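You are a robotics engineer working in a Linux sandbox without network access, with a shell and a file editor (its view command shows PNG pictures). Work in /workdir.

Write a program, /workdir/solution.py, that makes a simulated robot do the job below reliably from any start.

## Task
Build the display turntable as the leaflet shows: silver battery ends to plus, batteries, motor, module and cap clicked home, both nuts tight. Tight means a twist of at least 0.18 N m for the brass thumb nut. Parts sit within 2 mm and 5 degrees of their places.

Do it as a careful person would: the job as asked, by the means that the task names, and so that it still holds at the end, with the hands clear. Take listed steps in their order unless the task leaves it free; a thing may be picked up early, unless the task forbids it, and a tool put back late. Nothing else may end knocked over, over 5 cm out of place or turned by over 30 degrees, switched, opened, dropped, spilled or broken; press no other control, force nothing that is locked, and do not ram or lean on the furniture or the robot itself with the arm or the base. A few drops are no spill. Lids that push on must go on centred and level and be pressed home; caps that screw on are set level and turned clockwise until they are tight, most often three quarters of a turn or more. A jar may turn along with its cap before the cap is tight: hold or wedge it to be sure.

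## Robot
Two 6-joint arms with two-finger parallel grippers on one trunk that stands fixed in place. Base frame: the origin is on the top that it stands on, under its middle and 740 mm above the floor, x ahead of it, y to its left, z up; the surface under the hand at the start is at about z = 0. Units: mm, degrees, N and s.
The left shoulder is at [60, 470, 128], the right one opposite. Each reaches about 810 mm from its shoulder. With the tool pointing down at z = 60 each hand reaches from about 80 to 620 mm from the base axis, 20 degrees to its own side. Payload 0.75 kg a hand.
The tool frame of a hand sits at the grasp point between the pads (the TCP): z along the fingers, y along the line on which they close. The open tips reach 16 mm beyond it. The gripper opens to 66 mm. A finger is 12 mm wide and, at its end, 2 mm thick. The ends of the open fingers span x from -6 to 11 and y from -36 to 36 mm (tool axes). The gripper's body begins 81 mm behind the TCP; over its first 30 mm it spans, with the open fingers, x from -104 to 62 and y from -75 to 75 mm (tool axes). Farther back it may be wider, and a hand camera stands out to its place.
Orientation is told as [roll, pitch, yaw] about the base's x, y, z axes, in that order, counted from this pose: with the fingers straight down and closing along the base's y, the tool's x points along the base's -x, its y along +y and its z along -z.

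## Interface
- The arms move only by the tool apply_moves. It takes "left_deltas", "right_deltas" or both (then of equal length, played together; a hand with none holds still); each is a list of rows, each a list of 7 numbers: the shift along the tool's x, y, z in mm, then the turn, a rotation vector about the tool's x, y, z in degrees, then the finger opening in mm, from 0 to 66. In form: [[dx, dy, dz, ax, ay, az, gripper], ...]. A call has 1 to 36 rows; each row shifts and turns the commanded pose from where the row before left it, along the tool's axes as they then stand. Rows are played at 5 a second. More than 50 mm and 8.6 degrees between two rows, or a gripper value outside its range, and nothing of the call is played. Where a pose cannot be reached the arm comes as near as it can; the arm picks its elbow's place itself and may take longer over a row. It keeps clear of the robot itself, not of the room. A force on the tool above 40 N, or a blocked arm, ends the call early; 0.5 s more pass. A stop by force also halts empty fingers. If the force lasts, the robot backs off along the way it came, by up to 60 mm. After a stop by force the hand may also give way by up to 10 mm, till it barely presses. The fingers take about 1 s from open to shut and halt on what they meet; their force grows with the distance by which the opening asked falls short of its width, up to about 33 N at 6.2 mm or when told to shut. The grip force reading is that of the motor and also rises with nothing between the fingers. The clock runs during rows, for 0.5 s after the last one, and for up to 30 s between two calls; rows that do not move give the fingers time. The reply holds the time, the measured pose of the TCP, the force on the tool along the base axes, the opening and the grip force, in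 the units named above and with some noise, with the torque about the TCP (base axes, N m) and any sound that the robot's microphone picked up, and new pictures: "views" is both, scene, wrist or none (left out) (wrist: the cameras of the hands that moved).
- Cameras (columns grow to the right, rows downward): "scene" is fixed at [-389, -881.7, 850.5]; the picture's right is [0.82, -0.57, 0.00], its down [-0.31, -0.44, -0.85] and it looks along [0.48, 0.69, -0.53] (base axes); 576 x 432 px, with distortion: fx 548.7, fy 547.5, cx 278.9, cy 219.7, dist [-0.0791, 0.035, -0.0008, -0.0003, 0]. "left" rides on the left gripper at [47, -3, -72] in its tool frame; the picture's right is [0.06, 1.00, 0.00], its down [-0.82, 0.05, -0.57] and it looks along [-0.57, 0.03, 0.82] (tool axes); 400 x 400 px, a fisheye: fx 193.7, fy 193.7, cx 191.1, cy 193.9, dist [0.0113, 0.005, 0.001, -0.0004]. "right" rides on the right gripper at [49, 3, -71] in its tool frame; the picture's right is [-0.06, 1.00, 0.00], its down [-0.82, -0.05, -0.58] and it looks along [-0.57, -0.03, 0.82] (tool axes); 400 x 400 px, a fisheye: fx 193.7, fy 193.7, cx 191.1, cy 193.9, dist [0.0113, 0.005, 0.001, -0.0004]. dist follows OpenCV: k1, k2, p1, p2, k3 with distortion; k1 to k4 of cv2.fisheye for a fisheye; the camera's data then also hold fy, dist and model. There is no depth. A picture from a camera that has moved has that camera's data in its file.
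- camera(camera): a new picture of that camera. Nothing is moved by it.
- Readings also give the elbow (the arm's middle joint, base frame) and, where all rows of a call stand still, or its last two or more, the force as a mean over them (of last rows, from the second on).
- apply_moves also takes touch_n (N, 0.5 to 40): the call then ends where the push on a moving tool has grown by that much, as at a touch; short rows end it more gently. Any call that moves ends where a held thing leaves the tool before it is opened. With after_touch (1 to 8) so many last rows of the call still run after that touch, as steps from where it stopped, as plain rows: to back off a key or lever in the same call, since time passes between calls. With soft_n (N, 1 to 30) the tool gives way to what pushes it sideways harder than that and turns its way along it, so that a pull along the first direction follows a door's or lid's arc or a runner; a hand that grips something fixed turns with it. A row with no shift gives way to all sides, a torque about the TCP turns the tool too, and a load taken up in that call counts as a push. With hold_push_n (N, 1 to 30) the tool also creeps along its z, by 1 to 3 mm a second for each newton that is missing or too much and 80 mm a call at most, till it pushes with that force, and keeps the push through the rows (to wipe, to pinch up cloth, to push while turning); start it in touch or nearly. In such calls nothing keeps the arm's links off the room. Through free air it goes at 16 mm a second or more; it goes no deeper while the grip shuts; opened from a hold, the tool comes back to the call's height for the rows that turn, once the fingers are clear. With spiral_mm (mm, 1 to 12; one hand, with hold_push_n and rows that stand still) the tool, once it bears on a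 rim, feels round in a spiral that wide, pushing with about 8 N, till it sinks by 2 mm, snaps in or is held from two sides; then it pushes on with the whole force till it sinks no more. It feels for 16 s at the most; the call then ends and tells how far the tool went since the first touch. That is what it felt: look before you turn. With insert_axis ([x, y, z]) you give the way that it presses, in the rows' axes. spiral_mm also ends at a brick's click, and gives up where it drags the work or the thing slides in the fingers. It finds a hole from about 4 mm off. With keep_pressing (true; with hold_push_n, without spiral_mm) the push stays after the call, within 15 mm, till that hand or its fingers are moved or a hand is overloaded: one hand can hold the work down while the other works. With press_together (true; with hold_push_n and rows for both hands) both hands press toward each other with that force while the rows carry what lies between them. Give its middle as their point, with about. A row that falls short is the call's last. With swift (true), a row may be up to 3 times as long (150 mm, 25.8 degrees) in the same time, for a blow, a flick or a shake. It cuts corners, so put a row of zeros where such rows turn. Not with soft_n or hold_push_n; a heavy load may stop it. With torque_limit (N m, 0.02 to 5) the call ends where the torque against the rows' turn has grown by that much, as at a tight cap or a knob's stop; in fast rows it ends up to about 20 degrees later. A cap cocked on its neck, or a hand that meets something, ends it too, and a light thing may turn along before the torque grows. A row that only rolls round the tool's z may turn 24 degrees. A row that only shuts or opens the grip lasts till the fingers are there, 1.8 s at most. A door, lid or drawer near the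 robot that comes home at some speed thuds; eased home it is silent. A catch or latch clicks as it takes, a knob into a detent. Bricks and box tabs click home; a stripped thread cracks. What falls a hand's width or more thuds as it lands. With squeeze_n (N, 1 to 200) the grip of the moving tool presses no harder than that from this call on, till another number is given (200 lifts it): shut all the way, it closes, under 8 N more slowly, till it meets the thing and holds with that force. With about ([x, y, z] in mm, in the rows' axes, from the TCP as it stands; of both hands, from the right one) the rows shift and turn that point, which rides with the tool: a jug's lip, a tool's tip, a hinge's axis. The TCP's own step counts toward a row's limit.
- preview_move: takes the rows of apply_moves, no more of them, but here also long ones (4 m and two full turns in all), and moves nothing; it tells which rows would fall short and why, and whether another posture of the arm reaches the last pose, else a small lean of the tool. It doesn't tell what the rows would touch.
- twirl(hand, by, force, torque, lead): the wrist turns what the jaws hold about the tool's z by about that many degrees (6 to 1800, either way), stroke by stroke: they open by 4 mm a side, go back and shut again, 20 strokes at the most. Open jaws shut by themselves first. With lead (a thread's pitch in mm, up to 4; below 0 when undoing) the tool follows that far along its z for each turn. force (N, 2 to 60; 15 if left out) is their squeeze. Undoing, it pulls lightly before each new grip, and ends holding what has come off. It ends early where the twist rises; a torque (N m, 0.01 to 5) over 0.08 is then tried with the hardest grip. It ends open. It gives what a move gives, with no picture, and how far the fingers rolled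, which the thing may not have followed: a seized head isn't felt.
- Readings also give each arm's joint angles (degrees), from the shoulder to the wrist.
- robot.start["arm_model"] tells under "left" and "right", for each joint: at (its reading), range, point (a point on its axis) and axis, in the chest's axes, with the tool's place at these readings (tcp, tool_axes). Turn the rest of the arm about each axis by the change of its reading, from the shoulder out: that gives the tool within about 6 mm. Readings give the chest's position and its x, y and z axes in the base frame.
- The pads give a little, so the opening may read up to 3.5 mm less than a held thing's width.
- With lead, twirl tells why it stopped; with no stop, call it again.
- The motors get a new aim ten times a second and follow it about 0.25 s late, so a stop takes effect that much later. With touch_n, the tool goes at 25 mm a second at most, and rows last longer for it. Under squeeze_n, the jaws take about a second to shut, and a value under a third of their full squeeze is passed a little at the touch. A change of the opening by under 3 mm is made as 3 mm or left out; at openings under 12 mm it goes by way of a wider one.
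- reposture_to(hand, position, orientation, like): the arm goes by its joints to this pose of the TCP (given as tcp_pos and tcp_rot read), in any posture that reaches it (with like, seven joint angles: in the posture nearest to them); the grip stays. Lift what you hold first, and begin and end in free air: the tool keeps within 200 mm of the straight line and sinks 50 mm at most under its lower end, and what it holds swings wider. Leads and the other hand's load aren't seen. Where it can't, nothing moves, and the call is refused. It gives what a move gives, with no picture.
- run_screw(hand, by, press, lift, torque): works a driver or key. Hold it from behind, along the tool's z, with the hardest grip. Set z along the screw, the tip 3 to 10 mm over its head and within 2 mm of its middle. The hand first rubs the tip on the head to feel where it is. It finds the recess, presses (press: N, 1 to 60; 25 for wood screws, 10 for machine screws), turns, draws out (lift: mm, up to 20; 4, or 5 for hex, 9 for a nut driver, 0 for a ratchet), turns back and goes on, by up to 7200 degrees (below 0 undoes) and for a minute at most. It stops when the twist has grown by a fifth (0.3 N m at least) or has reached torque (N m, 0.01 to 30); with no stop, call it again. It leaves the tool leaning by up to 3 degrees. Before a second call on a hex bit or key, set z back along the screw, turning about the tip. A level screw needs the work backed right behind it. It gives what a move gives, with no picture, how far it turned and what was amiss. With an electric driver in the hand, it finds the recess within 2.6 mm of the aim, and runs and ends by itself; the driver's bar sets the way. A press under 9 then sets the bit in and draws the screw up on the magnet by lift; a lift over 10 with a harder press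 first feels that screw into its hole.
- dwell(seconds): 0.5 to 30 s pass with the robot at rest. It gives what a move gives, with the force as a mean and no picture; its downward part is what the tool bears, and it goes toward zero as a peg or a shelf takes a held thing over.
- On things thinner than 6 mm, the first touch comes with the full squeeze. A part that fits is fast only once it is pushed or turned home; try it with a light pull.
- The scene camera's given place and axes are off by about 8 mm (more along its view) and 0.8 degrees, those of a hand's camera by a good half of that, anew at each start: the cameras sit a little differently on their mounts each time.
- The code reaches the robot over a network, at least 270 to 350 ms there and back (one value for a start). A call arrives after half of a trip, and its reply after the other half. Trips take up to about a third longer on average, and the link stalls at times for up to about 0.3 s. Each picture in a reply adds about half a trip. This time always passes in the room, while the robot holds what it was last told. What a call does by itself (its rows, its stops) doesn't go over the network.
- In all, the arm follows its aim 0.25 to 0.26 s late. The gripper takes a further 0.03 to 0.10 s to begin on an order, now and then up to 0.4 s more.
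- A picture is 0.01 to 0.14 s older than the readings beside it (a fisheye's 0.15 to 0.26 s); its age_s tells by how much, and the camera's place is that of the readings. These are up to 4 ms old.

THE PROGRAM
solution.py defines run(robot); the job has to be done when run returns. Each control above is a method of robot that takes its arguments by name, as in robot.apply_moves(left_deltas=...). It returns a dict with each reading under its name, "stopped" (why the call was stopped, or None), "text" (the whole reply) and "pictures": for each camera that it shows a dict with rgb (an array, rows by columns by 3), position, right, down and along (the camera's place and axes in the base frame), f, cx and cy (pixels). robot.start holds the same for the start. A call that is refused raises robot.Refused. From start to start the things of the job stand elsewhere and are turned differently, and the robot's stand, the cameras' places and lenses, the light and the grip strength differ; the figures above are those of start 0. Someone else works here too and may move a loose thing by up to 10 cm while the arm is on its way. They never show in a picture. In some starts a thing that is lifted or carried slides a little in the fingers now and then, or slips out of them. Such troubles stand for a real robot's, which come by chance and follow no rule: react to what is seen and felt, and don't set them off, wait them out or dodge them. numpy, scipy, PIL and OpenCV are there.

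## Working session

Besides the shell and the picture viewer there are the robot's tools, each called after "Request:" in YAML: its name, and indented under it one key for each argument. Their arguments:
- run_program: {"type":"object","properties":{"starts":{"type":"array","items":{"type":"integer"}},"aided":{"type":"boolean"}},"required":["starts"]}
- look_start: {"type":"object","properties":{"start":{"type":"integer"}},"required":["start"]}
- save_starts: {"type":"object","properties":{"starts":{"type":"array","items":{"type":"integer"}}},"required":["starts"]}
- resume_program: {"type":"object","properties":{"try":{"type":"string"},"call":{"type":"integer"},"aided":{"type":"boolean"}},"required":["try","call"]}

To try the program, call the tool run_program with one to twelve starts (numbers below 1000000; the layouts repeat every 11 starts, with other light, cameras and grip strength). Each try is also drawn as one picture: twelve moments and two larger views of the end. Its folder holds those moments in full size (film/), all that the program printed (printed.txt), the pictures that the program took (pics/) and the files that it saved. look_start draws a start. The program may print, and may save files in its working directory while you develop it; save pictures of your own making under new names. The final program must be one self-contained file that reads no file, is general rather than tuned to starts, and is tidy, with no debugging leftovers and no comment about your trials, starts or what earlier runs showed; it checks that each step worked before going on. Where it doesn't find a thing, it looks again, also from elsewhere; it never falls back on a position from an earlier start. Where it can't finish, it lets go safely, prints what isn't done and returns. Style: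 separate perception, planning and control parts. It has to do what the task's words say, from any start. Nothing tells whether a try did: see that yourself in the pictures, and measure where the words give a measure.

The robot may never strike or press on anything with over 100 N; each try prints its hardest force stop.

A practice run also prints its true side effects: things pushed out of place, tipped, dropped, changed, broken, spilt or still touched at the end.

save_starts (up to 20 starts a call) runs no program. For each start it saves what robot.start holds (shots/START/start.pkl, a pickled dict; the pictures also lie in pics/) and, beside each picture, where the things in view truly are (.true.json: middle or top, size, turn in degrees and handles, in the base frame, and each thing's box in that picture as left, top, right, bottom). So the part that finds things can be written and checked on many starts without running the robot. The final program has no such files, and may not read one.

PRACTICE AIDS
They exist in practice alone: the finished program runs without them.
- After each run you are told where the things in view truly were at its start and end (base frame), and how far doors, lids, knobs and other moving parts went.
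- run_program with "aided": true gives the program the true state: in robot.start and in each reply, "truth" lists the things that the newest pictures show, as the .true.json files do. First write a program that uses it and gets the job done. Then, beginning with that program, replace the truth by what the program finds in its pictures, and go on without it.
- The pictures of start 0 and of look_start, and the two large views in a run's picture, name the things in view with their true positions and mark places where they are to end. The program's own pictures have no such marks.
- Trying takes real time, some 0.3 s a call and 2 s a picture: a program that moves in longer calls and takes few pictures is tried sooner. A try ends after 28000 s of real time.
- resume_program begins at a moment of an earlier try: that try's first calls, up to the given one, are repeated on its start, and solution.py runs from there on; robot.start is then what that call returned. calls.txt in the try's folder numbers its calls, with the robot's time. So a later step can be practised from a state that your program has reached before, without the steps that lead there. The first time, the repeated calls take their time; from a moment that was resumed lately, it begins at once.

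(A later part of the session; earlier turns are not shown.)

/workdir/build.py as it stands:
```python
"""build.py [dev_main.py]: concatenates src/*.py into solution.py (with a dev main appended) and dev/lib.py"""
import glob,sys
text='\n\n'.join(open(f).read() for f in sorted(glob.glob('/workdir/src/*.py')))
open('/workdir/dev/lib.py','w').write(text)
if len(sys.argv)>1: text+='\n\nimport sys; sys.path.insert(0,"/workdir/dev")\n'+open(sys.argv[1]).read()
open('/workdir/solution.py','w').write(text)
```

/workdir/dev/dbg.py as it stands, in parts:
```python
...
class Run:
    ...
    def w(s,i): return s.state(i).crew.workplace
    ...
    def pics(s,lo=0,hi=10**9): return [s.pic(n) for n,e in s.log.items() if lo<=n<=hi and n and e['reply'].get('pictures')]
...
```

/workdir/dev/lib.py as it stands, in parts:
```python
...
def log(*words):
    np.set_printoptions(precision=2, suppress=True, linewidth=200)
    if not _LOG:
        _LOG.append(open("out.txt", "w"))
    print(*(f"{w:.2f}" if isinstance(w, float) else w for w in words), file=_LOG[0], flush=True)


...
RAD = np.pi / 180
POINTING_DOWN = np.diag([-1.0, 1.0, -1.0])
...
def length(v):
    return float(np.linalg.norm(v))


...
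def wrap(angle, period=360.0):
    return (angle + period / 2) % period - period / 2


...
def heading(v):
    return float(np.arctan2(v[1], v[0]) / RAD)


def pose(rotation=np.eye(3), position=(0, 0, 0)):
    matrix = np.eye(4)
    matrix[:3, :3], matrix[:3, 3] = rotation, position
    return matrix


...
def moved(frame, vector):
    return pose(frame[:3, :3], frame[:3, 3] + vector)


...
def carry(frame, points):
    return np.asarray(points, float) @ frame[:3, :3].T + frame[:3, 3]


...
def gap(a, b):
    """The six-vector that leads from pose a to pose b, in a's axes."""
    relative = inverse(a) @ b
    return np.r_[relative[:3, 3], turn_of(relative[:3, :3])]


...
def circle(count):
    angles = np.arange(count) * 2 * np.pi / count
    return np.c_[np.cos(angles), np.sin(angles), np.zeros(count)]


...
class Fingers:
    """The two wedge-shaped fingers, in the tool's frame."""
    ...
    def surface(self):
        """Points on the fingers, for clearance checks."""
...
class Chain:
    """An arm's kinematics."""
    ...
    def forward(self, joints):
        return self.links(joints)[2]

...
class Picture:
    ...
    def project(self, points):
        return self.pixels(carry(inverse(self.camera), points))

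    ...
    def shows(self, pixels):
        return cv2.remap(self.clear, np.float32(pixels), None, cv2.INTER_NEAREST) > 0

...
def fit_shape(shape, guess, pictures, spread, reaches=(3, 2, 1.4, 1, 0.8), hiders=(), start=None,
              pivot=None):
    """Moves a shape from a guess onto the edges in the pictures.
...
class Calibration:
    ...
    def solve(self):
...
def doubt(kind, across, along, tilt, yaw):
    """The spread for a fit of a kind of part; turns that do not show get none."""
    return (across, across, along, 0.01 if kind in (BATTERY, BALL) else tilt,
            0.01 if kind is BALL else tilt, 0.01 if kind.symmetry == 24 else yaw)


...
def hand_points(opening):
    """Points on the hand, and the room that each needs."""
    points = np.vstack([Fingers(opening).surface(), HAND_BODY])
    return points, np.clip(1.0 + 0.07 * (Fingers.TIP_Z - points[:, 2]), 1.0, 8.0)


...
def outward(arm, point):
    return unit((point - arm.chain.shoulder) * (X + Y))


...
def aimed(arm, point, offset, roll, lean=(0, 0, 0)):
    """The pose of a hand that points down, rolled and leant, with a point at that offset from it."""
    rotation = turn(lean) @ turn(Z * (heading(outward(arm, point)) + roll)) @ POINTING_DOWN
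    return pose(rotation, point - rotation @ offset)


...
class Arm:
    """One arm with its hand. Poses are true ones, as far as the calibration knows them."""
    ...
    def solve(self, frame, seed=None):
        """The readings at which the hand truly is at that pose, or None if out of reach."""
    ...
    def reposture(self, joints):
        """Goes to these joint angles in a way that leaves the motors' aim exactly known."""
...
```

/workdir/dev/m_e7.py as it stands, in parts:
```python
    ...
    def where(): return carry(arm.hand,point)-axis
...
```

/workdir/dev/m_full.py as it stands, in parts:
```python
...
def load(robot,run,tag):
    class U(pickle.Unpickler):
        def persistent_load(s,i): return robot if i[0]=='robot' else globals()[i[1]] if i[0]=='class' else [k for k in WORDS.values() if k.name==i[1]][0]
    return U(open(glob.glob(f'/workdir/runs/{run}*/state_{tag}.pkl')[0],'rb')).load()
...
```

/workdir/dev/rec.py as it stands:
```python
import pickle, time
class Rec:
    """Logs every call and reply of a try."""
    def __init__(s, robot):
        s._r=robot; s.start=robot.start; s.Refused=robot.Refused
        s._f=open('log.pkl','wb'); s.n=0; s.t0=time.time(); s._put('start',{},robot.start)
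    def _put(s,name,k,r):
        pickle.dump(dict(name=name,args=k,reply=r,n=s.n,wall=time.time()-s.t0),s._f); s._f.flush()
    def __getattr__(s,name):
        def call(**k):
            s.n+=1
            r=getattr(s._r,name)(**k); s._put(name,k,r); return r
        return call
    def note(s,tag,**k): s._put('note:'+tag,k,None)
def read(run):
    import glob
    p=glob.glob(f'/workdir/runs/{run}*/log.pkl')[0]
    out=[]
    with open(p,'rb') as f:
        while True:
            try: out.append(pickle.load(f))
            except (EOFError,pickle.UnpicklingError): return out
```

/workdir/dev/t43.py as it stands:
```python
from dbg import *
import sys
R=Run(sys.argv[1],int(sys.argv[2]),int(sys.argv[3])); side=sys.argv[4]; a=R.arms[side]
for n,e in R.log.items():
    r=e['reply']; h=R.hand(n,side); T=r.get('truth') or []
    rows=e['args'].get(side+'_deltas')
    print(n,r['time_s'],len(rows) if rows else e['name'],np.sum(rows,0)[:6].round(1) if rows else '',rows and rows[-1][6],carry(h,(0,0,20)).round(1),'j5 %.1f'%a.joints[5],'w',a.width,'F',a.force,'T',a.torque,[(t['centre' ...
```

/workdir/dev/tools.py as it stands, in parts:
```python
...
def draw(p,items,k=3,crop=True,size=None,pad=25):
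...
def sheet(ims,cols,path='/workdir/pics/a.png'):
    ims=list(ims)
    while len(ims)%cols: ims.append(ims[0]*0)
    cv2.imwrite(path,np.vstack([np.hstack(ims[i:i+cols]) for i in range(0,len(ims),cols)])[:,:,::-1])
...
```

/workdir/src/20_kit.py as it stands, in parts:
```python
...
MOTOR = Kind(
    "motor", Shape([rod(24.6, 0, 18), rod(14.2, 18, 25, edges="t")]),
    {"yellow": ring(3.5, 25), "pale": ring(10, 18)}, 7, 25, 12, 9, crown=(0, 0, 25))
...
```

```bash
cd /workdir/runs && grep -n -A14 "STEP 3 motor" 030_start13/out.txt | cut -c1-250; echo; grep -n -A12 "STEP 3 motor" 030_start12/out.txt | cut -c1-250; echo; grep -n -A200 "STEP 8" 030_start17/out.txt | cut -c1-220 | head -60; echo;  grep -n "STEP\|PLAN\|TROUBLE\|LOST\|SEATED\|SLID\|seated\|!!\|pushed\|down" 030_start17/out.txt | cut -c1-200 | head -70
```

```text
101:STEP 3 motor call 160 sim 425.10 wall 280.39 cpu 35.07
102-  inspect left [('motor', [281.0, 227.6, 8.2], 0, np.float64(0.58)), ('ball', [296.9, 313.7, 11.0], 0, np.float64(0.6)), ('ball', [241.1, 135.1, 10.8], 0, np.float64(0.48))]
103-PLAN motor left 0.15 0.00 False
104-  track [-0.26 -1.12 -0.01 -0.29  0.33 -0.  ] 0.57 0.574311 126
105-  track [-0.29  0.63  0.09  0.91  0.13 -0.  ] 0.44 0.19524908 119
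106-TROUBLE the motor has moved
107-  inspect left [('motor', [281.1, 227.9, 9.7], 0, np.float64(0.57)), ('ball', [296.9, 312.4, 13.4], 0, np.float64(0.57)), ('ball', [239.5, 133.2, 10.1], 0, np.float64(0.5))]
108-PLAN motor left 0.15 0.00 False
109-  track [-0.69 -0.51 -0.03  0.03  0.33  0.  ] 0.57 0.57 126
110-  track [-0.46  0.31  0.04  0.98  0.1  -0.  ] 0.46 0.26210973 119
111-TROUBLE the motor has moved
112-  inspect left [('motor', [280.7, 228.3, 10.7], 0, np.float64(0.53)), ('ball', [239.4, 134.5, 10.2], 0, np.float64(0.54)), ('ball', [297.0, 311.9, 13.9], 0, np.float64(0.54))]
113-PLAN motor left 0.15 0.00 False
114-  track [-0.58 -0.65 -0.03 -0.02  0.14  0.  ] 0.52 0.504785 126
115-  track [-0.5   0.49 -0.07  0.75 -0.   -0.  ] 0.47 0.27608904 119

123:STEP 3 motor call 187 sim 488.60 wall 341.00 cpu 46.84
124-  inspect left [('motor', [239.6, 412.0, 10.6], 0, np.float64(0.64)), ('ball', [231.4, 302.8, 11.0], 0, np.float64(0.56))]
125-PLAN motor left 0.14 0.00 False
126-  track [-0.16  0.52  0.04 -0.03  0.67 -0.  ] 0.54 0.49788582 125
127-  track [-0.25 -0.02 -0.02  0.06  0.55  0.  ] 0.49 0.2424762 121
128-TROUBLE the motor has moved
129-  inspect left [('motor', [239.1, 412.8, 12.4], 0, np.float64(0.61)), ('ball', [231.4, 303.2, 11.1], 0, np.float64(0.55))]
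130-PLAN motor left 0.13 0.00 False
131-  track [-0.38  0.18 -0.   -0.1   0.18 -0.  ] 0.57 0.50039434 125
132-  track [-0.6   0.09 -0.09  0.88 -0.02 -0.  ] 0.48 0.22560312 123
133-TROUBLE the motor has moved
134-  inspect left [('motor', [239.2, 412.5, 11.9], 0, np.float64(0.61)), ('ball', [232.5, 302.8, 11.5], 0, np.float64(0.55))]
135-PLAN motor left 0.13 0.00 False

329:STEP 8 top plate call 435 sim 959.40 wall 651.11 cpu 51.02
330-  inspect left [('top plate', [387.6, 243.1, 12.3], 0, np.float64(0.72))]
331-PLAN top plate left 1.15 7.00 False
332-  track [-0.79 -0.21 -0.42  0.04 -0.06  0.28] 0.65 0.65 319
333-  track [-0.49 -0.62  0.42 -0.74  0.02 -0.26] 0.59 0.59 228
334-  miss [-0.22  0.34 -1.16] [ 1.68 -0.97  2.84]
335-  closed 39.30 29.50 [-0.71  0.58  3.02]
336-  inhand [-0.17  0.02 -0.75  0.72 -0.03  0.06] 0.58 [-0.18  0.07 -0.9   0.8   0.02  0.01] 0.58 194
337-    pic 447 held [ 2.25 -0.08 19.35] tilt 0.78 w 39.30 [([373.0, 235.0, 18.0], 0)]
338-  inhand [-0.02  0.03 -0.22  0.12 -0.01  0.03] 0.54 [-0.08  0.36  0.1  -0.19 -0.23 -0.34] 0.53 197
339-    pic 448 held [ 2.23 -0.07 19.12] tilt 1.01 w 39.30 [([370.0, 237.0, 45.0], 0)]
340-  inhand [ 0.    0.04 -0.31  0.16 -0.16  0.02] 0.56 [-1.16  0.1   1.67 -0.76 -0.96 -0.05] 0.59 197
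341-    pic 449 held [ 2.23 -0.07 19.04] tilt 0.40 w 39.30 [([318.0, -41.0, 123.0], 1)]
342-  chassis [-0.13  0.38 -0.01 -0.   -0.01 -0.14] 0.20 280
343-  inhand [ 0.   -0.06 -0.44  0.31 -0.02  0.1 ] 0.53 [-0.01  0.11 -0.1   0.05 -0.15 -0.06] 0.53 197
344-    pic 453 held [ 2.25 -0.19 18.91] tilt 1.78 w 39.30 [([316.0, -42.0, 112.0], 2)]
345-  !! 458 ['stops so far: 1, the hardest at 43 N', 'stopped in row 3 (left hand): the force on the tool passed its limit at 43 N (the readings are from after the stop); the commanded pose is now the measured one'] [33
346-TROUBLE the left arm stopped: stopped in row 3 (left hand): the force on the tool passed its limit at 43 N (the readings are from after the stop); the commanded pose is now the measured one
347-  !! 459 ['stops so far: 1, the hardest at 43 N'] [332.02 -33.77 125.45] 39.30
348-     lower 0.00 [ 0.   0.  96.5] [-0.  0.  0.] [-3.7  7.5  0.2] 
349-  !! 460 ['stops so far: 1, the hardest at 43 N'] [331.83 -33.07 125.21] 39.30
350-     lower 2.50 [-0.21  0.8  96.25] [0.3  0.09 0.04] [-5.4 10.6  0.3] 
351-  !! 461 ['stops so far: 1, the hardest at 43 N'] [331.93 -33.27 125.23] 39.30
352-     lower 3.00 [-0.1   0.57 96.27] [0.22 0.03 0.03] [-2.4  5.2  2.4] 
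353-  !! 462 ['stops so far: 1, the hardest at 43 N'] [331.93 -33.37 125.23] 39.30
354-     lower 3.00 [-0.1   0.47 96.27] [0.22 0.03 0.03] [-2.89  5.37  2.56] 
355-  !! 463 ['stops so far: 1, the hardest at 43 N'] [331.45 -32.57 125.26] 39.30
356-  !! 464 ['stops so far: 1, the hardest at 43 N'] [331.84 -33.75 125.47] 56.40
357-  !! 465 ['stops so far: 1, the hardest at 43 N'] [331.95 -35.01 152.23] 56.40
358-  !! 466 ['stops so far: 1, the hardest at 43 N'] [329.08 -28.65 119.57] 56.40
359-  !! 467 ['stops so far: 1, the hardest at 43 N'] [333.92 438.33 195.42] 56.40
360-  !! 468 ['stops so far: 1, the hardest at 43 N'] [354.67  -8.07 147.65] 66.00
361-  !! 469 ['stops so far: 1, the hardest at 43 N'] [315.52 -12.83 115.23] 66.00
362-  inspect right []
363-  !! 470 ['stops so far: 1, the hardest at 43 N'] [326.19 -20.74 146.34] 66.00
364-  !! 471 ['stops so far: 1, the hardest at 43 N'] [327.31 -22.24 144.84] 66.00
365-  !! 472 ['stops so far: 1, the hardest at 43 N'] [328.35 -38.26 145.68] 66.00
366-  !! 473 ['stops so far: 1, the hardest at 43 N'] [341.98 -33.16 153.47] 66.00
367-TROUBLE the top plate is not where it was seen
368-  !! 474 ['stops so far: 1, the hardest at 43 N'] [ 365.36 -432.67  222.82] 66.00
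369-  !! 475 ['stops so far: 1, the hardest at 43 N'] [222.6   23.57 134.02] 66.00
370-  !! 476 ['stops so far: 1, the hardest at 43 N'] [504.28 221.56 125.65] 66.00
371-  !! 477 ['stops so far: 1, the hardest at 43 N'] [375.1  211.47 132.78] 66.00
372-  !! 478 ['stops so far: 1, the hardest at 43 N'] [220.31 202.48 138.8 ] 66.00
373-  !! 479 ['stops so far: 1, the hardest at 43 N'] [243.43 362.73 137.19] 66.00
374-  !! 480 ['stops so far: 1, the hardest at 43 N'] [361.78 393.32 139.02] 66.00
375-  !! 481 ['stops so far: 1, the hardest at 43 N'] [511.82 392.74 134.28] 66.00
376-  !! 482 ['stops so far: 1, the hardest at 43 N'] [333.48 438.19 194.72] 66.00
377-  !! 483 ['stops so far: 1, the hardest at 43 N'] [ 198.46 -148.61  167.93] 66.00
378-  !! 484 ['stops so far: 1, the hardest at 43 N'] [ 525.88 -319.95  169.69] 66.00
379-  !! 485 ['stops so far: 1, the hardest at 43 N'] [ 377.83 -319.43  167.16] 66.00
380-  !! 486 ['stops so far: 1, the hardest at 43 N'] [ 209.1  -322.94  168.94] 66.00
381-SURVEY 11 [('platter', [389.0, -258.0, 10.0], np.float64(0.81)), ('nut', [219.0, -113.0, 9.0], np.float64(0.77)), ('cap', [478.0, -407.0, 0.0], np.float64(0.78)), ('ball', [177.0, 340.0, 0.0], np.float64(0.62)), ('ba
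382-  !! 487 ['stops so far: 1, the hardest at 43 N'] [ 360.98 -434.24  222.93] 66.00
383-  !! 488 ['stops so far: 1, the hardest at 43 N'] [ 88.63 118.25 107.76] 66.00
384-  !! 489 ['stops so far: 1, the hardest at 43 N'] [ 95.05 196.62 140.32] 66.00
385-  !! 490 ['stops so far: 1, the hardest at 43 N'] [255.4  187.73 137.98] 66.00
386-  !! 491 ['stops so far: 1, the hardest at 43 N'] [410.05 185.59 133.66] 66.00
387-  !! 492 ['stops so far: 1, the hardest at 43 N'] [415.76 359.84 134.77] 66.00
388-  !! 493 ['stops so far: 1, the hardest at 43 N'] [285.63 353.78 141.03] 66.00

4:STEP 0 battery call 42 sim 167.40 wall 110.76 cpu 24.85
6:PLAN battery left 1.47 7.00 False
30:  down 0.63 snap
31:  pushed [-0.32  0.31  0.63] [1.1 0.  9. ] snap
33:  seated [-0.58 -0.22  1.57  0.   -1.14  0.61] 0.63 1.00 206
34:STEP 1 battery call 82 sim 267.40 wall 171.50 cpu 29.73
36:PLAN battery left 3.37 14.00 False
58:  down 4.08 
62:  pushed [ 0.13  0.42 -0.32] [-0.9  6.1 11.4] snap
64:  seated [-0.56 -0.21  1.38 -0.   -1.02  0.01] 0.61 1.00 212
65:STEP 2 module call 119 sim 345.70 wall 225.85 cpu 33.41
67:PLAN module left 1.91 7.00 False
87:  down 6.20 
100:  down 4.84 
106:  pushed [ 0.2   1.87 -0.97] [ 3.3 -7.1 22.3] snap
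108:  seated [-0.33 -0.11 -1.12 -0.55  0.11  0.26] 0.71 1.00 256
109:STEP 3 motor call 172 sim 446.60 wall 310.11 cpu 35.86
111:PLAN motor left 0.63 7.00 False
114:TROUBLE the motor has moved
116:PLAN motor left 0.61 7.00 False
118:TROUBLE the motor has moved
120:PLAN motor left 0.61 7.00 False
122:TROUBLE the motor has moved
124:PLAN motor left 0.60 7.00 False
126:TROUBLE the motor has moved
128:PLAN motor left 0.62 7.00 False
150:  down 5.15 
155:  pushed [-0.33 -0.01 -0.27] [ 2.4 -1.8 10.3] snap
157:  seated [ 0.18  0.69  0.3   0.77 -1.56 -0.  ] 0.67 0.9769231 190
158:STEP 4 white gear call 228 sim 581.00 wall 392.65 cpu 41.56
159:  !! 231 ["right hand out of reach, approached as far as the arm can: row 26 (row 26: the arm would meet the robot's body; short by 5.0 mm and 0.0 degrees)"] [ 229.86 -418.97   87.56] 66.00
161:  !! 234 ["right hand out of reach, approached as far as the arm can: row 7 (row 7: the arm would meet the robot's body; short by 3.0 mm and 0.0 degrees)"] [ 232.4  -438.76   87.58] 66.00
164:PLAN white gear right 0.19 0.00 False
195:  down -0.44 
197:  seated [-0.01  0.13 -0.69 -0.39  0.68  0.  ] 0.77 1.00 228
198:STEP 5 yellow gear call 277 sim 684.90 wall 452.89 cpu 44.40
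200:PLAN yellow gear right 0.19 0.00 False
221:  down 15.79 
243:  down -0.47 
245:  seated [ 0.18 -0.26 -0.72 -0.28 -0.79  0.  ] 0.68 1.00 229
246:STEP 6 blue gear call 336 sim 783.20 wall 525.50 cpu 46.84
248:PLAN blue gear right 0.19 0.00 False
278:  down -1.73 
280:  seated [ 0.19 -0.13 -1.18 -0.79  0.01  0.  ] 0.64 1.00 223
281:STEP 7 red gear call 378 sim 859.20 wall 575.65 cpu 48.75
283:PLAN red gear right 0.00 0.00 False
296:  SLID
303:  down 15.94 
305:  SLID
326:  down -0.16 
328:  seated [ 0.08 -0.22 -0.85  0.73  0.26 -0.  ] 0.49 1.00 424
329:STEP 8 top plate call 435 sim 959.40 wall 651.11 cpu 51.02
331:PLAN top plate left 1.15 7.00 False
345:  !! 458 ['stops so far: 1, the hardest at 43 N', 'stopped in row 3 (left hand): the force on the tool passed its limit at 43 N (the readings are from after the stop); the commanded pose is now th
346:TROUBLE the left arm stopped: stopped in row 3 (left hand): the force on the tool passed its limit at 43 N (the readings are from after the stop); the commanded pose is now the measured one
347:  !! 459 ['stops so far: 1, the hardest at 43 N'] [332.02 -33.77 125.45] 39.30
349:  !! 460 ['stops so far: 1, the hardest at 43 N'] [331.83 -33.07 125.21] 39.30
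351:  !! 461 ['stops so far: 1, the hardest at 43 N'] [331.93 -33.27 125.23] 39.30
353:  !! 462 ['stops so far: 1, the hardest at 43 N'] [331.93 -33.37 125.23] 39.30
355:  !! 463 ['stops so far: 1, the hardest at 43 N'] [331.45 -32.57 125.26] 39.30
356:  !! 464 ['stops so far: 1, the hardest at 43 N'] [331.84 -33.75 125.47] 56.40
357:  !! 465 ['stops so far: 1, the hardest at 43 N'] [331.95 -35.01 152.23] 56.40
358:  !! 466 ['stops so far: 1, the hardest at 43 N'] [329.08 -28.65 119.57] 56.40
359:  !! 467 ['stops so far: 1, the hardest at 43 N'] [333.92 438.33 195.42] 56.40
360:  !! 468 ['stops so far: 1, the hardest at 43 N'] [354.67  -8.07 147.65] 66.00
361:  !! 469 ['stops so far: 1, the hardest at 43 N'] [315.52 -12.83 115.23] 66.00
363:  !! 470 ['stops so far: 1, the hardest at 43 N'] [326.19 -20.74 146.34] 66.00
364:  !! 471 ['stops so far: 1, the hardest at 43 N'] [327.31 -22.24 144.84] 66.00
365:  !! 472 ['stops so far: 1, the hardest at 43 N'] [328.35 -38.26 145.68] 66.00
366:  !! 473 ['stops so far: 1, the hardest at 43 N'] [341.98 -33.16 153.47] 66.00
```

```bash
cd /workdir/dev && cat > t50.py <<'EOF'
from dbg import *
ims=[]
for run,lo,hi in (('030_start13',160,175),('030_start12',187,200),('030_start17',172,186)):
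    R=Run(run,lo,hi); w=R.w(3); m=[p for p in w.loose if p.kind is MOTOR][0]
    ps=R.pics(lo,hi)
    for p in ps[2:4]:
        f=fit_shape(MOTOR.shape,m.pose,[p],doubt(MOTOR,4,2,.6,5))
        for paint,pts in MOTOR.spots.items():
            px=p.project(carry(f.pose,pts))[None]; print(run,p.n,paint,p.shows(px).astype(int),p.paint(paint,px).round(1),cv2.remap(p.rgb,np.float32(px),None,1)[0,::3].tolist())
        ims.append(draw(p,[(MOTOR.shape,f.pose)],k=4,size=330))
sheet(ims,3)
EOF
python3 t50.py; python3 t43.py 030_start17 449 459 left | cut -c1-260; grep -n "chassis" ../runs/030_start17/out.txt | cut -c1-100
```

```text
030_start13 162 yellow [[1 1 1 1 1 1 1 1]] [[1. 1. 1. 1. 1. 1. 1. 1.]] [[240, 173, 52], [236, 170, 52], [254, 190, 63]]
030_start13 162 pale [[1 1 1 1 1 1 1 1]] [[1.  0.  0.  1.  0.6 0.9 1.  1. ]] [[155, 139, 124], [189, 173, 158], [255, 230, 187]]
030_start13 163 yellow [[1 1 1 1 1 1 1 1]] [[1. 1. 1. 1. 1. 1. 1. 1.]] [[167, 114, 33], [175, 120, 34], [180, 124, 37]]
030_start13 163 pale [[1 1 1 1 1 1 1 1]] [[0.5 0.  0.  1.  1.  1.  1.  0.8]] [[146, 119, 88], [111, 96, 85], [166, 147, 127]]
030_start12 189 yellow [[1 1 1 1 1 1 1 1]] [[1. 1. 1. 1. 1. 1. 1. 1.]] [[136, 107, 32], [141, 111, 34], [150, 118, 36]]
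030_start12 189 pale [[1 1 1 1 1 1 1 1]] [[0.9 0.4 0.2 1.  1.  1.  1.  1. ]] [[99, 96, 82], [100, 100, 95], [146, 151, 149]]
030_start12 190 yellow [[1 1 1 1 1 1 1 1]] [[1. 1. 1. 1. 1. 1. 1. 1.]] [[104, 81, 22], [111, 86, 24], [114, 89, 25]]
030_start12 190 pale [[1 1 1 1 1 1 1 1]] [[0.2 0.  0.  1.  1.  1.  1.  0.5]] [[94, 87, 67], [104, 106, 103], [95, 97, 93]]
030_start17 174 yellow [[1 1 1 1 1 1 1 1]] [[1. 1. 1. 1. 1. 1. 1. 1.]] [[225, 166, 43], [222, 161, 44], [249, 186, 55]]
030_start17 174 pale [[1 1 1 1 1 1 1 1]] [[1.  0.  0.  1.  1.  1.  1.  0.6]] [[186, 172, 148], [134, 123, 106], [255, 239, 202]]
030_start17 175 yellow [[1 1 1 1 1 1 1 1]] [[1.  1.  1.  0.6 0.  0.  0.  0.6]] [[255, 223, 86], [253, 234, 99], [255, 250, 122]]
030_start17 175 pale [[1 1 1 1 1 1 1 1]] [[1.  1.  0.  1.  1.  1.  0.3 0.6]] [[220, 203, 175], [225, 210, 184], [252, 250, 175]]
449 1000.0 22 [-200.2 -200.3  -42.1   -0.2    1.8    1.6] 0.0 [335.3 -34.5 117.2] j5 4.8 w 39.3 F [ 2.94 -4.57  1.41] T [ 0.04  0.09 -0.07] [([313.0, -40.0, 47.0], -90.0)]
450 1001.8 3 [ 2.5 -2.2  8.2  0.  -0.1 -0.1] 0.0 [334.5 -34.4 106. ] j5 5.4 w 39.3 F [ 4.3 -5.4  2.1] T [ 0.01 -0.01 -0.05] [([313.0, -40.0, 47.0], -90.0)]
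451 1003.2 3 [ 1.   0.3  6.  -0.   0.2  0.5] 0.0 [334.1 -34.9 105.8] j5 5.3 w 39.3 F [  6.4 -10.5   8.3] T [0.09 0.06 0.09] [([313.0, -40.0, 46.0], -90.0)]
452 1004.7 3 [ 1.2 -1.4  7.9  0.5 -0.3  0. ] 0.0 [334.  -35.9 106. ] j5 5.3 w 39.3 F [ 4.1 -5.7 10.7] T [0.16 0.04 0.05] [([313.0, -40.0, 46.0], -90.0)]
453 1005.9 2 [0. 0. 0. 0. 0. 0.] 0.0 [334.  -36.1 106. ] j5 5.3 w 39.3 F [ 3.33 -4.65 11.06] T [ 0.13 -0.02  0.06] [([313.0, -40.0, 46.0], -90.0)]
454 1007.6 3 [ 0.1  2.5 15.9 -0.8  1.7 -0.8] 0.0 [335.  -37.6 105.2] j5 5.5 w 39.3 F [-4.6 10.1 15. ] T [-0.02  0.11 -0.09] [([313.0, -40.0, 46.0], -90.0)]
455 1009.0 3 [ 5.8  0.9 12.4 -0.2  1.7 -0.1] 0.0 [335.2 -37.9 104.9] j5 5.5 w 39.3 F [ 2.81 -4.31 26.01] T [ 0.14  0.05 -0.08] [([313.0, -40.0, 46.0], -90.0)]
456 1010.5 3 [ 2.3 -1.  -6.1  0.4 -1.5  0.6] 0.0 [333.7 -36.9 105. ] j5 5.4 w 39.3 F [ 4.4 -6.5 22.4] T [ 0.09 -0.02  0.1 ] [([313.0, -40.0, 46.0], -90.0)]
457 1011.9 3 [ 3.   0.7 10.1  0.  -0.3 -0.7] 0.0 [333.6 -37.  105.1] j5 5.3 w 39.3 F [ 4.42 -6.39 27.87] T [ 0.08  0.04 -0.07] [([313.0, -40.0, 46.0], -90.0)]
458 1013.3 3 [ 5.6  1.2 22.6 -0.1  0.9 -0.2] 0.0 [334.4 -37.4 105.8] j5 5.6 w 39.3 F [ 5.   -6.73 39.34] T [-0.07  0.05 -0.01] [([313.0, -40.0, 46.0], -90.0)]
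459 1014.7 2 [ 0.3  0.1  2.  -0.  -0.  -0. ] 0.0 [334.4 -37.4 105.9] j5 5.6 w 39.3 F [-3.7  7.5  0.2] T [0.14 0.   0.01] [([313.0, -40.0, 47.0], -90.0)]
17:  chassis [-0.03  0.22 -0.2  -0.01 -0.02 -0.09] 0.63 316
32:  chassis [ 0.01  0.    0.15 -0.03 -0.01  0.07] 0.64 1180
47:  chassis [-0.23  0.13 -0.12  0.02 -0.04  0.  ] 0.61 301
63:  chassis [ 0.17 -0.26 -0.   -0.02 -0.04 -0.  ] 0.64 1057
78:  chassis [-0.12 -0.05 -0.09 -0.05 -0.05 -0.01] 0.65 255
90:  chassis [ 0.21 -0.58  0.85 -0.16 -0.05  0.09] 0.67 246
107:  chassis [-0.15  0.43 -0.71 -0.07 -0.07 -0.02] 0.64 815
139:  chassis [ 0.32  0.34  0.02 -0.02 -0.08 -0.15] 0.61 387
156:  chassis [-0.07 -0.22  0.24  0.05 -0.06  0.04] 0.66 948
175:  chassis [-0.3   0.12  0.15  0.02  0.01  0.05] 0.67 263
196:  chassis [ 0.23 -0.15  0.02  0.07  0.05  0.05] 0.63 994
211:  chassis [-0.37 -0.25  0.01 -0.01  0.    0.05] 0.65 258
224:  chassis [ 0.19  0.19  0.15  0.   -0.03 -0.03] 0.64 255
244:  chassis [ 0.13 -0.12 -0.16 -0.02  0.05  0.06] 0.63 914
259:  chassis [-0.14  0.34 -0.06  0.01 -0.01 -0.05] 0.60 301
279:  chassis [ 0.51 -0.35 -0.05 -0.02  0.07  0.01] 0.64 859
294:  chassis [-0.4   0.28 -0.19 -0.    0.02  0.01] 0.62 272
307:  chassis [ 0.22 -0.04  0.1   0.01  0.03 -0.02] 0.65 264
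327:  chassis [ 0.16  0.17 -0.03 -0.05  0.06  0.07] 0.57 782
342:  chassis [-0.13  0.38 -0.01 -0.   -0.01 -0.14] 0.20 280
```

View /workdir/pics/a.png

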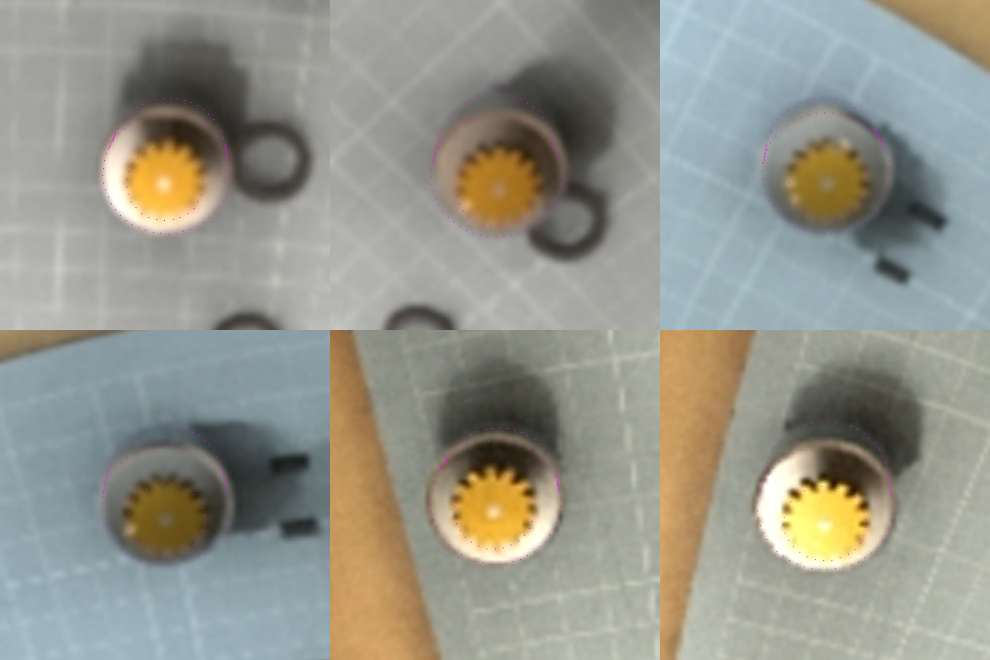

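```bash
cd /workdir/dev && cat > m_body.py <<'EOF'
from rec import Rec
import pickle
def run(robot):
    rng=np.random.default_rng(0); out=[]
    arm=Arm(robot,'left')
    base=pose(POINTING_DOWN,arm.chain.shoulder+(300,-100,60))
    arm.reposture(arm.solve(base))
    here=arm.chain.forward(arm.aim)
    for k in range(700):
        r=rng.uniform(100,230); b=rng.uniform(-80,25); z=rng.uniform(15,110)
        p=np.array([60+r*np.cos(b*RAD),470+r*np.sin(b*RAD),z])
        tip=rng.choice([0,0,8,-8,16,-16,25,-25,35])
        roll=rng.uniform(-175,175)
        h=aimed(arm,p,np.zeros(3),roll,tip*np.cross(outward(arm,p),Z)+rng.normal(0,5)*outward(arm,p))
        q=arm.solve(h)
        if q is None: continue
        far=moved(h,130*outward(arm,p)+30*Z)
        rows=[[*map(float,gap(here,far)),40.0],[*map(float,gap(far,h)),40.0]]
        try: t=robot.preview_move(left_deltas=rows)['text']
        except robot.Refused as e: t='REF '+str(e)
        out.append((h,q,t))
        if k<6: print(r,b,z,tip,roll,t)
    pickle.dump(out,open('body.pkl','wb'))
EOF
cd .. && python3 build.py dev/m_body.py
```

```text
(no output)
```

Request:
run_program:
  starts: [11]
  aided: true

```text
start 11: the program ran to its end; ended at 250 s after 661 calls; force stops 0; side effects: none; picture: runs/031_start11/film.png
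truly, at the start (base frame, mm): white gear middle [213.0, -245.0, 17.0], turned -90.0 degrees; yellow gear middle [210.0, -42.0, 17.0], turned 170.0 degrees; blue gear middle [283.0, -176.0, 17.0], turned 153.0 degrees; red drive gear middle [288.0, -263.0, 39.0], turned -123.0 degrees; clear top plate middle [373.0, 385.0, 18.0], turned -90.0 degrees; steel ball middle [249.0, 297.0, 17.0], turned 125.0 degrees; steel ball middle [262.0, 229.0, 17.0], turned -174.0 degrees; steel ball middle [180.0, 25.0, 17.0], turned -162.0 degrees; black platter middle [468.0, -258.0, 18.0], turned -87.0 degrees; green battery middle [209.0, 522.0, 7.0], turned -12.0 degrees; green battery middle [189.0, 285.0, 17.0], turned -2.0 degrees; brass thumb nut middle [241.0, 411.0, 17.0], turned -171.0 degrees; brass thumb nut middle [183.0, 188.0, 17.0], turned -92.0 degrees; round motor middle [224.0, 340.0, 22.0], turned 77.0 degrees; speed module middle [158.0, 120.0, 17.0], turned -134.0 degrees; silver centre cap middle [476.0, -141.0, 11.0], turned 87.0 degrees
truly, at the end (base frame, mm): white gear middle [213.0, -245.0, 17.0], turned -90.0 degrees; yellow gear middle [210.0, -42.0, 17.0], turned 170.0 degrees; blue gear middle [283.0, -176.0, 17.0], turned 153.0 degrees; red drive gear middle [288.0, -263.0, 39.0], turned -123.0 degrees; clear top plate middle [373.0, 385.0, 18.0], turned -90.0 degrees; steel ball middle [249.0, 297.0, 17.0], turned 125.0 degrees; steel ball middle [262.0, 229.0, 17.0], turned -174.0 degrees; steel ball middle [180.0, 25.0, 17.0], turned -162.0 degrees; black platter middle [468.0, -258.0, 18.0], turned -87.0 degrees; green battery middle [209.0, 522.0, 7.0], turned -12.0 degrees; green battery middle [189.0, 285.0, 17.0], turned -2.0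 degrees; brass thumb nut middle [241.0, 411.0, 17.0], turned -171.0 degrees; brass thumb nut middle [183.0, 188.0, 17.0], turned -92.0 degrees; round motor middle [224.0, 340.0, 22.0], turned 77.0 degrees; speed module middle [158.0, 120.0, 17.0], turned -134.0 degrees; silver centre cap middle [476.0, -141.0, 11.0], turned 87.0 degrees
182.80501935178904 -51.67239505479362 18.892484773938495 0 109.64458372009534 every row is in reach
178.86265084973337 -3.4028610966801693 66.64437418921517 0 152.27534832571888 every row is in reach
170.38995863238193 -48.530251493574596 55.155286013777555 25 -165.08811509908796 left hand would fall short: row 1, 2 (row 1: joint 6 at its end (1 is at the shoulder); short by 23.0 mm and 17.0 degrees; no clear posture reaches the last pose from here; it does with the tool turned by [8.0, 13.0, 0.0] degrees about the base axes)
187.18117391017194 -12.045101284703748 73.46158559071912 25 174.02347752622387 every row is in reach
189.1204579824903 -11.701775991879288 80.4024394042393 -8 -38.87750160731366 every row is in reach
```

```bash
cd /workdir/dev && cat > t51.py <<'EOF'
from dbg import *
import re,collections
D=pickle.load(open('/workdir/runs/031_start11/body.pkl','rb'))
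print(collections.Counter(re.sub(r'[-\d.]+','#',t)[:110] for h,q,t in D).most_common(8))
R=Run('030_start11',0,1); ch=Chain(R.log[0]['reply'],'left')
ok=[(h,q) for h,q,t in D if t.startswith('every')]; bad=[(h,q,t) for h,q,t in D if 'body' in t and ' row 2 (' in t]
print(len(ok),len(bad))
pts,_=hand_points(40); A=np.array([60,470.])
def feats(h,q):
    P=carry(h,pts); r=np.linalg.norm(P[:,:2]-A,axis=1); w=carry(h,ch.wrist)
    n=len(Fingers(40).surface())
    return r[:n].min(),r[n:].min(),length(w[:2]-A),w[2],length(h[:2,3]-A),h[2,3],wrap(heading(np.cross(h[:3,1],Z))-heading(h[:2,3]-A)),q[1],q[2]
Fo=np.array([feats(*x) for x in ok]);Fb=np.array([feats(*x[:2]) for x in bad])
print('ok');print(Fo[np.argsort(Fo[:,2])[:14]].round());print(Fo[np.argsort(Fo[:,1])[:8]].round());print(Fo[np.argsort(Fo[:,0])[:8]].round())
print('bad')
for f,b in sorted(zip(Fb.tolist(),bad),key=lambda x:-x[0][2])[:40]: print(np.round(f),re.search('short by ([\d.]+)',b[2]).group(1))
EOF
python3 t51.py 2>&1 | grep -v Warn
```

```text
  for f,b in sorted(zip(Fb.tolist(),bad),key=lambda x:-x[0][2])[:40]: print(np.round(f),re.search('short by ([\d.]+)',b[2]).group(1))
[('every row is in reach', 338), ("left hand would fall short: row # (row #: the arm would meet the robot's body; short by # mm and # degrees; no", 271), ('left hand would fall short: row #, # (row #: joint # at its end (# is at the shoulder); short by # mm and # de', 51)]
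338 271
ok
[[  72.   14.   26.  259.  137.   96.   10.  -75.  166.]
 [  56.   13.   27.  278.  110.   98.   -2.  -74.  162.]
 [  65.   29.   28.  265.  139.  101.   23.  -74.  165.]
 [  69.   44.   40.  272.  150.  109.  102.  -69.  163.]
 [  85.   32.   42.  263.  156.  100.   19.  -68.  164.]
 [  81.   14.   72.  278.  156.   98.  -33.  -58.  159.]
 [ 101.   72.   73.  264.  185.  101.  103.  -56.  162.]
 [ 108.   11.   75.  251.  189.   88.  -34.  -54.  164.]
 [ 102.   56.   79.  264.  187.  103.  132.  -54.  161.]
 [ 114.   11.   79.  251.  192.   88. -144.  -52.  163.]
 [ 106.   37.   84.  257.  169.   76.  -18.  -51.  162.]
 [  90.   50.   87.  261.  169.   81.  127.  -51.  161.]
 [  81.   24.   87.  301.  141.  110.  -26.  -54.  154.]
 [  90.    3.   88.  286.  169.  106.  -49.  -53.  157.]]
[[  90.    3.   88.  286.  169.  106.  -49.  -53.  157.]
 [  95.    3.  120.  307.  148.  109. -147.  -45.  150.]
 [  97.    4.  126.  262.  153.   65. -139.  -38.  156.]
 [  84.    9.  166.  299.  111.  108.  148.  -33.  145.]
 [ 114.   11.  123.  224.  177.   33. -148.  -32.  161.]
 [ 114.   11.   79.  251.  192.   88. -144.  -52.  163.]
 [  94.   11.   97.  268.  152.   76.  150.  -48.  159.]
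 [ 108.   11.   75.  251.  189.   88.  -34.  -54.  164.]]
[[  56.   30.  110.  308.  109.  109.   72.  -48.  151.]
 [  56.   13.   27.  278.  110.   98.   -2.  -74.  162.]
 [  65.   29.   28.  265.  139.  101.   23.  -74.  165.]
 [  69.   44.   40.  272.  150.  109.  102.  -69.  163.]
 [  72.   14.   26.  259.  137.   96.   10.  -75.  166.]
 [  77.   36.  168.  298.  113.  106. -129.  -32.  145.]
 [  79.   33.  133.  307.  132.  107. -124.  -41.  148.]
 [  81.   24.   87.  301.  141.  110.  -26.  -54.  154.]]
bad
[ 117.   81.  229.  254.  144.   73. -125.  -13.  140.] 10.0
[ 112.  101.  224.  220.  139.   39. -103.   -9.  144.] 17.0
[105.  78. 219. 202. 134.  21. -53.  -6. 146.] 18.0
[106.  75. 218. 263. 134.  83. 123. -17. 141.] 4.0
[ 105.   95.  217.  257.  133.   76. -102.  -16.  142.] 20.0
[ 124.  104.  215.  222.  159.   30. -105.  -11.  146.] 7.0
[101.  88. 213. 197. 129.  16.  73.  -6. 148.] 27.0
[101.  71. 213. 202. 128.  22. -39.  -7. 147.] 14.0
[ 97.  79. 210. 252. 125.  71. -65. -17. 144.] 22.0
[100.  75. 207. 268. 122.  87.  29. -20. 143.] 19.0
[ 92.  61. 204. 239. 120.  58. 126. -16. 146.] 23.0
[  95.   33.  201.  219.  117.   38. -144.  -13.  149.] 27.0
[  85.   70.  198.  262.  113.   82. -110.  -21.  145.] 31.0
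[ 91.  75. 194. 238. 110.  57.  16. -18. 148.] 31.0
[ 97.  63. 191. 237. 136.  45. -53. -18. 149.] 13.0
[ 93.  57. 188. 238. 131.  47.  44. -19. 149.] 21.0
[ 76.  45. 188. 235. 103.  54. 129. -19. 149.] 49.0
[119.  96. 187. 242. 159.  45.  90. -20. 149.] 10.0
[ 95.  71. 186. 219. 131.  27. 112. -16. 151.] 35.0
[ 88.  35. 186. 234. 101.  53. 167. -19. 150.] 22.0
[110.  83. 185. 247. 156.  51.  73. -21. 149.] 7.0
[ 88.  52. 181. 241. 126.  50.  44. -21. 150.] 31.0
[104.  67. 180. 236. 152.  39. -60. -20. 151.] 18.0
[123.  91. 179. 223. 179.  24. -67. -18. 152.] 7.0
[ 101.   79.  176.  225.  143.   32. -103.  -19.  153.] 17.0
[ 120.   89.  175.  235.  174.   36. -112.  -21.  152.] 4.0
[  83.   44.  174.  270.  119.   79. -128.  -27.  148.] 27.0
[ 119.   79.  173.  222.  173.   22. -117.  -19.  153.] 7.0
[  80.   47.  172.  213.  117.   21. -122.  -17.  154.] 48.0
[ 76.  47. 172. 217. 116.  25.  56. -18. 154.] 40.0
[109.  79. 169. 222. 161.  29. 101. -20. 154.] 21.0
[  97.   52.  169.  269.  141.   71. -124.  -28.  149.] 11.0
[ 82.  12. 166. 233. 111.  41. 143. -23. 153.] 40.0
[ 92.  53. 165. 253. 137.  56. 120. -27. 151.] 24.0
[106.  62. 163. 223. 163.  23. -60. -21. 155.] 15.0
[  91.   35.  162.  246.  134.   49. -129.  -26.  153.] 31.0
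[112.  87. 162. 258. 161.  59.  89. -28. 151.] 9.0
[ 93.  70. 161. 243. 133.  45. -85. -26. 153.] 25.0
[ 106.   70.  161.  251.  161.   51. -116.  -27.  152.] 13.0
[  87.   60.  160.  242.  132.   44. -109.  -26.  153.] 31.0
```

```bash
cd /workdir/dev && cat >> t51.py <<'EOF'
im=np.full((450,1300,3),255,np.uint8)
for L,c in((ok,(0,160,0)),(bad,(255,0,0))):
    for x in L:
        h=x[0]; r=length(h[:2,3]-A); cv2.circle(im,(int((r-90)*4),440-int(h[2,3]*3.6)),3,c,-1)
        if h[2,3]<50: cv2.circle(im,(int(650+(h[0,3]-60)*1.7),int(150-(h[1,3]-470)*1.3)),3,c,-1)
        if 50<h[2,3]<80: cv2.circle(im,(int(980+(h[0,3]-60)*1.4),int(150-(h[1,3]-470)*1.3)),3,c,-1)
sheet([im],1)
EOF
python3 t51.py >/dev/null 2>&1
```

```text
(no output)
```

View /workdir/pics/a.png

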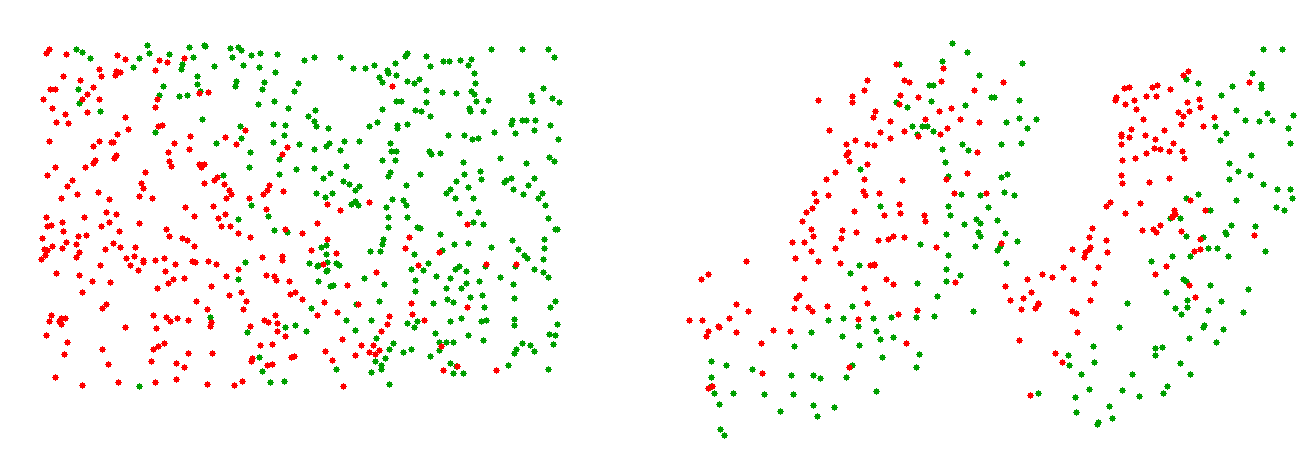

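```bash
cd /workdir/dev && cat > t52.py <<'EOF'
from dbg import *
import re
from scipy.optimize import differential_evolution as de
D=pickle.load(open('/workdir/runs/031_start11/body.pkl','rb'))
D=[(h,q,t.startswith('every'),t) for h,q,t in D if t.startswith('every') or 'body' in t]
H=np.array([d[0] for d in D]); y=np.array([d[2] for d in D]); Q=np.array([d[1] for d in D])
short=np.array([0 if d[2] else float(re.search(r'short by ([\d.]+)',d[3]).group(1)) for d in D])
A=np.array([60,470.,0])
def cyl(P,R,Ht):
    r=np.linalg.norm(P[...,:2]-A[:2],axis=-1)-R; z=P[...,2]-Ht
    return np.hypot(np.maximum(r,0),np.maximum(z,0))+np.minimum(np.maximum(r,z),0)
pts,_=hand_points(40)
P=np.einsum('nij,kj->nki',H[:,:3,:3],pts)+H[:,None,:3,3]
best=[]
for R in range(50,135,5):
    for Ht in range(20,220,10):
        d=cyl(P,R,Ht).min(1); best.append((((d>0)==y).mean(),R,Ht))
print(sorted(best)[-5:])
# a box on the tool against a cylinder
g=np.array([(a,b,c) for a in np.linspace(0,1,7) for b in np.linspace(-1,1,7) for c in np.linspace(0,1,3)])
def model(v):
    p=np.c_[v[0]+g[:,0]*(v[1]-v[0]),g[:,1]*v[2],v[3]-g[:,2]*v[4]]
    P=np.einsum('nij,kj->nki',H[:,:3,:3],p)+H[:,None,:3,3]
    return cyl(P,v[5],v[6]).min(1)-v[7]
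def loss(v):
    d=model(v); return np.log1p(np.exp(np.clip(-np.where(y,d,-d)/2,-30,30))).clip(0,5).mean()
r=de(loss,[(-130,0),(0,130),(0,110),(-150,20),(0,150),(0,130),(0,200),(0,40)],maxiter=60,popsize=10,seed=1,tol=1e-3,polish=False)
print(r.x,r.fun,((model(r.x)>0)==y).mean())
print('q2 range ok',Q[y,2].max(),'bad',Q[~y,2].min())
EOF
time python3 t52.py
```

```text
[(np.float64(0.9064039408866995), 110, 90), (np.float64(0.909688013136289), 125, 80), (np.float64(0.909688013136289), 125, 90), (np.float64(0.9146141215106732), 115, 90), (np.float64(0.9195402298850575), 120, 90)]
[ -1.99   3.6   31.88 -31.64  69.87  96.61  94.3   39.67] 0.1845675890854613 0.9392446633825944
q2 range ok 167.30936415338448 bad 140.1471519014064
real	1m29.716s
user	1m27.879s
sys	0m1.295s
```

```bash
cd /workdir/dev && cat > t53.py <<'EOF'
exec(open('t52.py').read().split('best=[]')[0])
R_=Run('030_start11',0,1); ch=Chain(R_.log[0]['reply'],'left')
# per-point thresholds: which single tool point / base height best separates?
res=[]
for px in range(-110,111,22):
  for py in (0,35,70):
    for pz in range(-180,17,28):
        p=np.array([[px,py,pz],[px,-py,pz]]); P=np.einsum('nij,kj->nki',H[:,:3,:3],p)+H[:,None,:3,3]
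        for Ht in range(0,220,20):
            for R in (0,50,100):
                d=cyl(P,R,Ht).min(1); o=np.argsort(d); 
                c=np.cumsum(y[o]); t=c[np.searchsorted(np.cumsum(~y[o]),0.6*(~y).sum())]
                k=np.searchsorted(c,3); res.append((int((~y[o][:k]).sum()),px,py,pz,R,Ht,round(d[o][k])))
print(sorted(res)[-6:])
left=np.ones(len(y),bool)
for it in range(4):
    res=[]
    for px in range(-110,111,22):
      for py in (0,35,70):
        for pz in range(-180,17,28):
            p=np.array([[px,py,pz],[px,-py,pz]]); P=np.einsum('nij,kj->nki',H[:,:3,:3],p)+H[:,None,:3,3]
            for Ht in range(0,220,20):
                for R in (0,50,100):
                    d=cyl(P,R,Ht).min(1); thr=np.sort(d[y])[1]; hit=(d<thr)&~y&left
                    res.append((int(hit.sum()),px,py,pz,R,Ht,round(thr),hit))
    b=max(res,key=lambda r:r[0]); print(b[:7]); left&=~b[7]
print((left&~y).sum())
for h,q,s in zip(H[left&~y],Q[left&~y],short[left&~y]): print((h[:3,3]-A).round(),q.round(),s)
EOF
time python3 t53.py
```

```text
[(193, 0, 35, -40, 0, 40, 136), (195, 0, 35, -68, 0, 20, 158), (201, 0, 35, -40, 50, 40, 97), (203, 0, 35, -40, 0, 0, 158), (209, 0, 35, -40, 50, 60, 88), (222, 0, 35, -40, 0, 20, 150)]
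(208, 0, 35, -40, 50, 60, 88)
(29, 0, 0, -96, 100, 100, 65)
(14, 0, 35, 16, 100, 80, 12)
(4, -110, 0, -152, 0, 160, 70)
16
[196. -66.  60.] [ 15. -42. 166.  10.  22. -98.] 14.0
[139. -50.  69.] [ 23. -33. 152.  -3.  62. -34.] 8.0
[146.  -7.  71.] [  4. -34. 152.  -1.  62.  40.] 5.0
[150.  30.  57.] [ -6. -37. 157.  -5.  53.  34.] 4.0
[171.  30.  22.] [ -10.  -19.  153.    0.   46. -118.] 7.0
[108. -25.  95.] [ 11. -55. 156.   1.  71.   5.] 7.0
[ 128. -118.   36.] [  46.  -21.  152.   -3.   50. -106.] 4.0
[145.  66.  30.] [ -22.  -11.  146.   -2.   61. -102.] 7.0
[148.  36.  67.] [ -14.  -32.  151.   -0.   61. -144.] 4.0
[ 123. -130.   24.] [ 43. -18. 152.   4.  46. -74.] 7.0
[ 151. -149.   49.] [ 37. -32. 160.  17.  29.  47.] 4.0
[ 150. -104.   66.] [ 30. -45. 162.   7.  39.  31.] 4.0
[183.  24.  47.] [  5. -32. 158. -18.  41. 135.] 7.0
[ 154. -114.   53.] [ 30. -39. 162.  11.  33. -86.] 11.0
[144. -63.  69.] [ 33. -38. 155.  -9.  56. 142.] 11.0
[141.  29.  73.] [ -15.  -13.  140.    2.   78. -127.] 10.0
real	0m5.413s
user	0m5.348s
sys	0m0.154s
```

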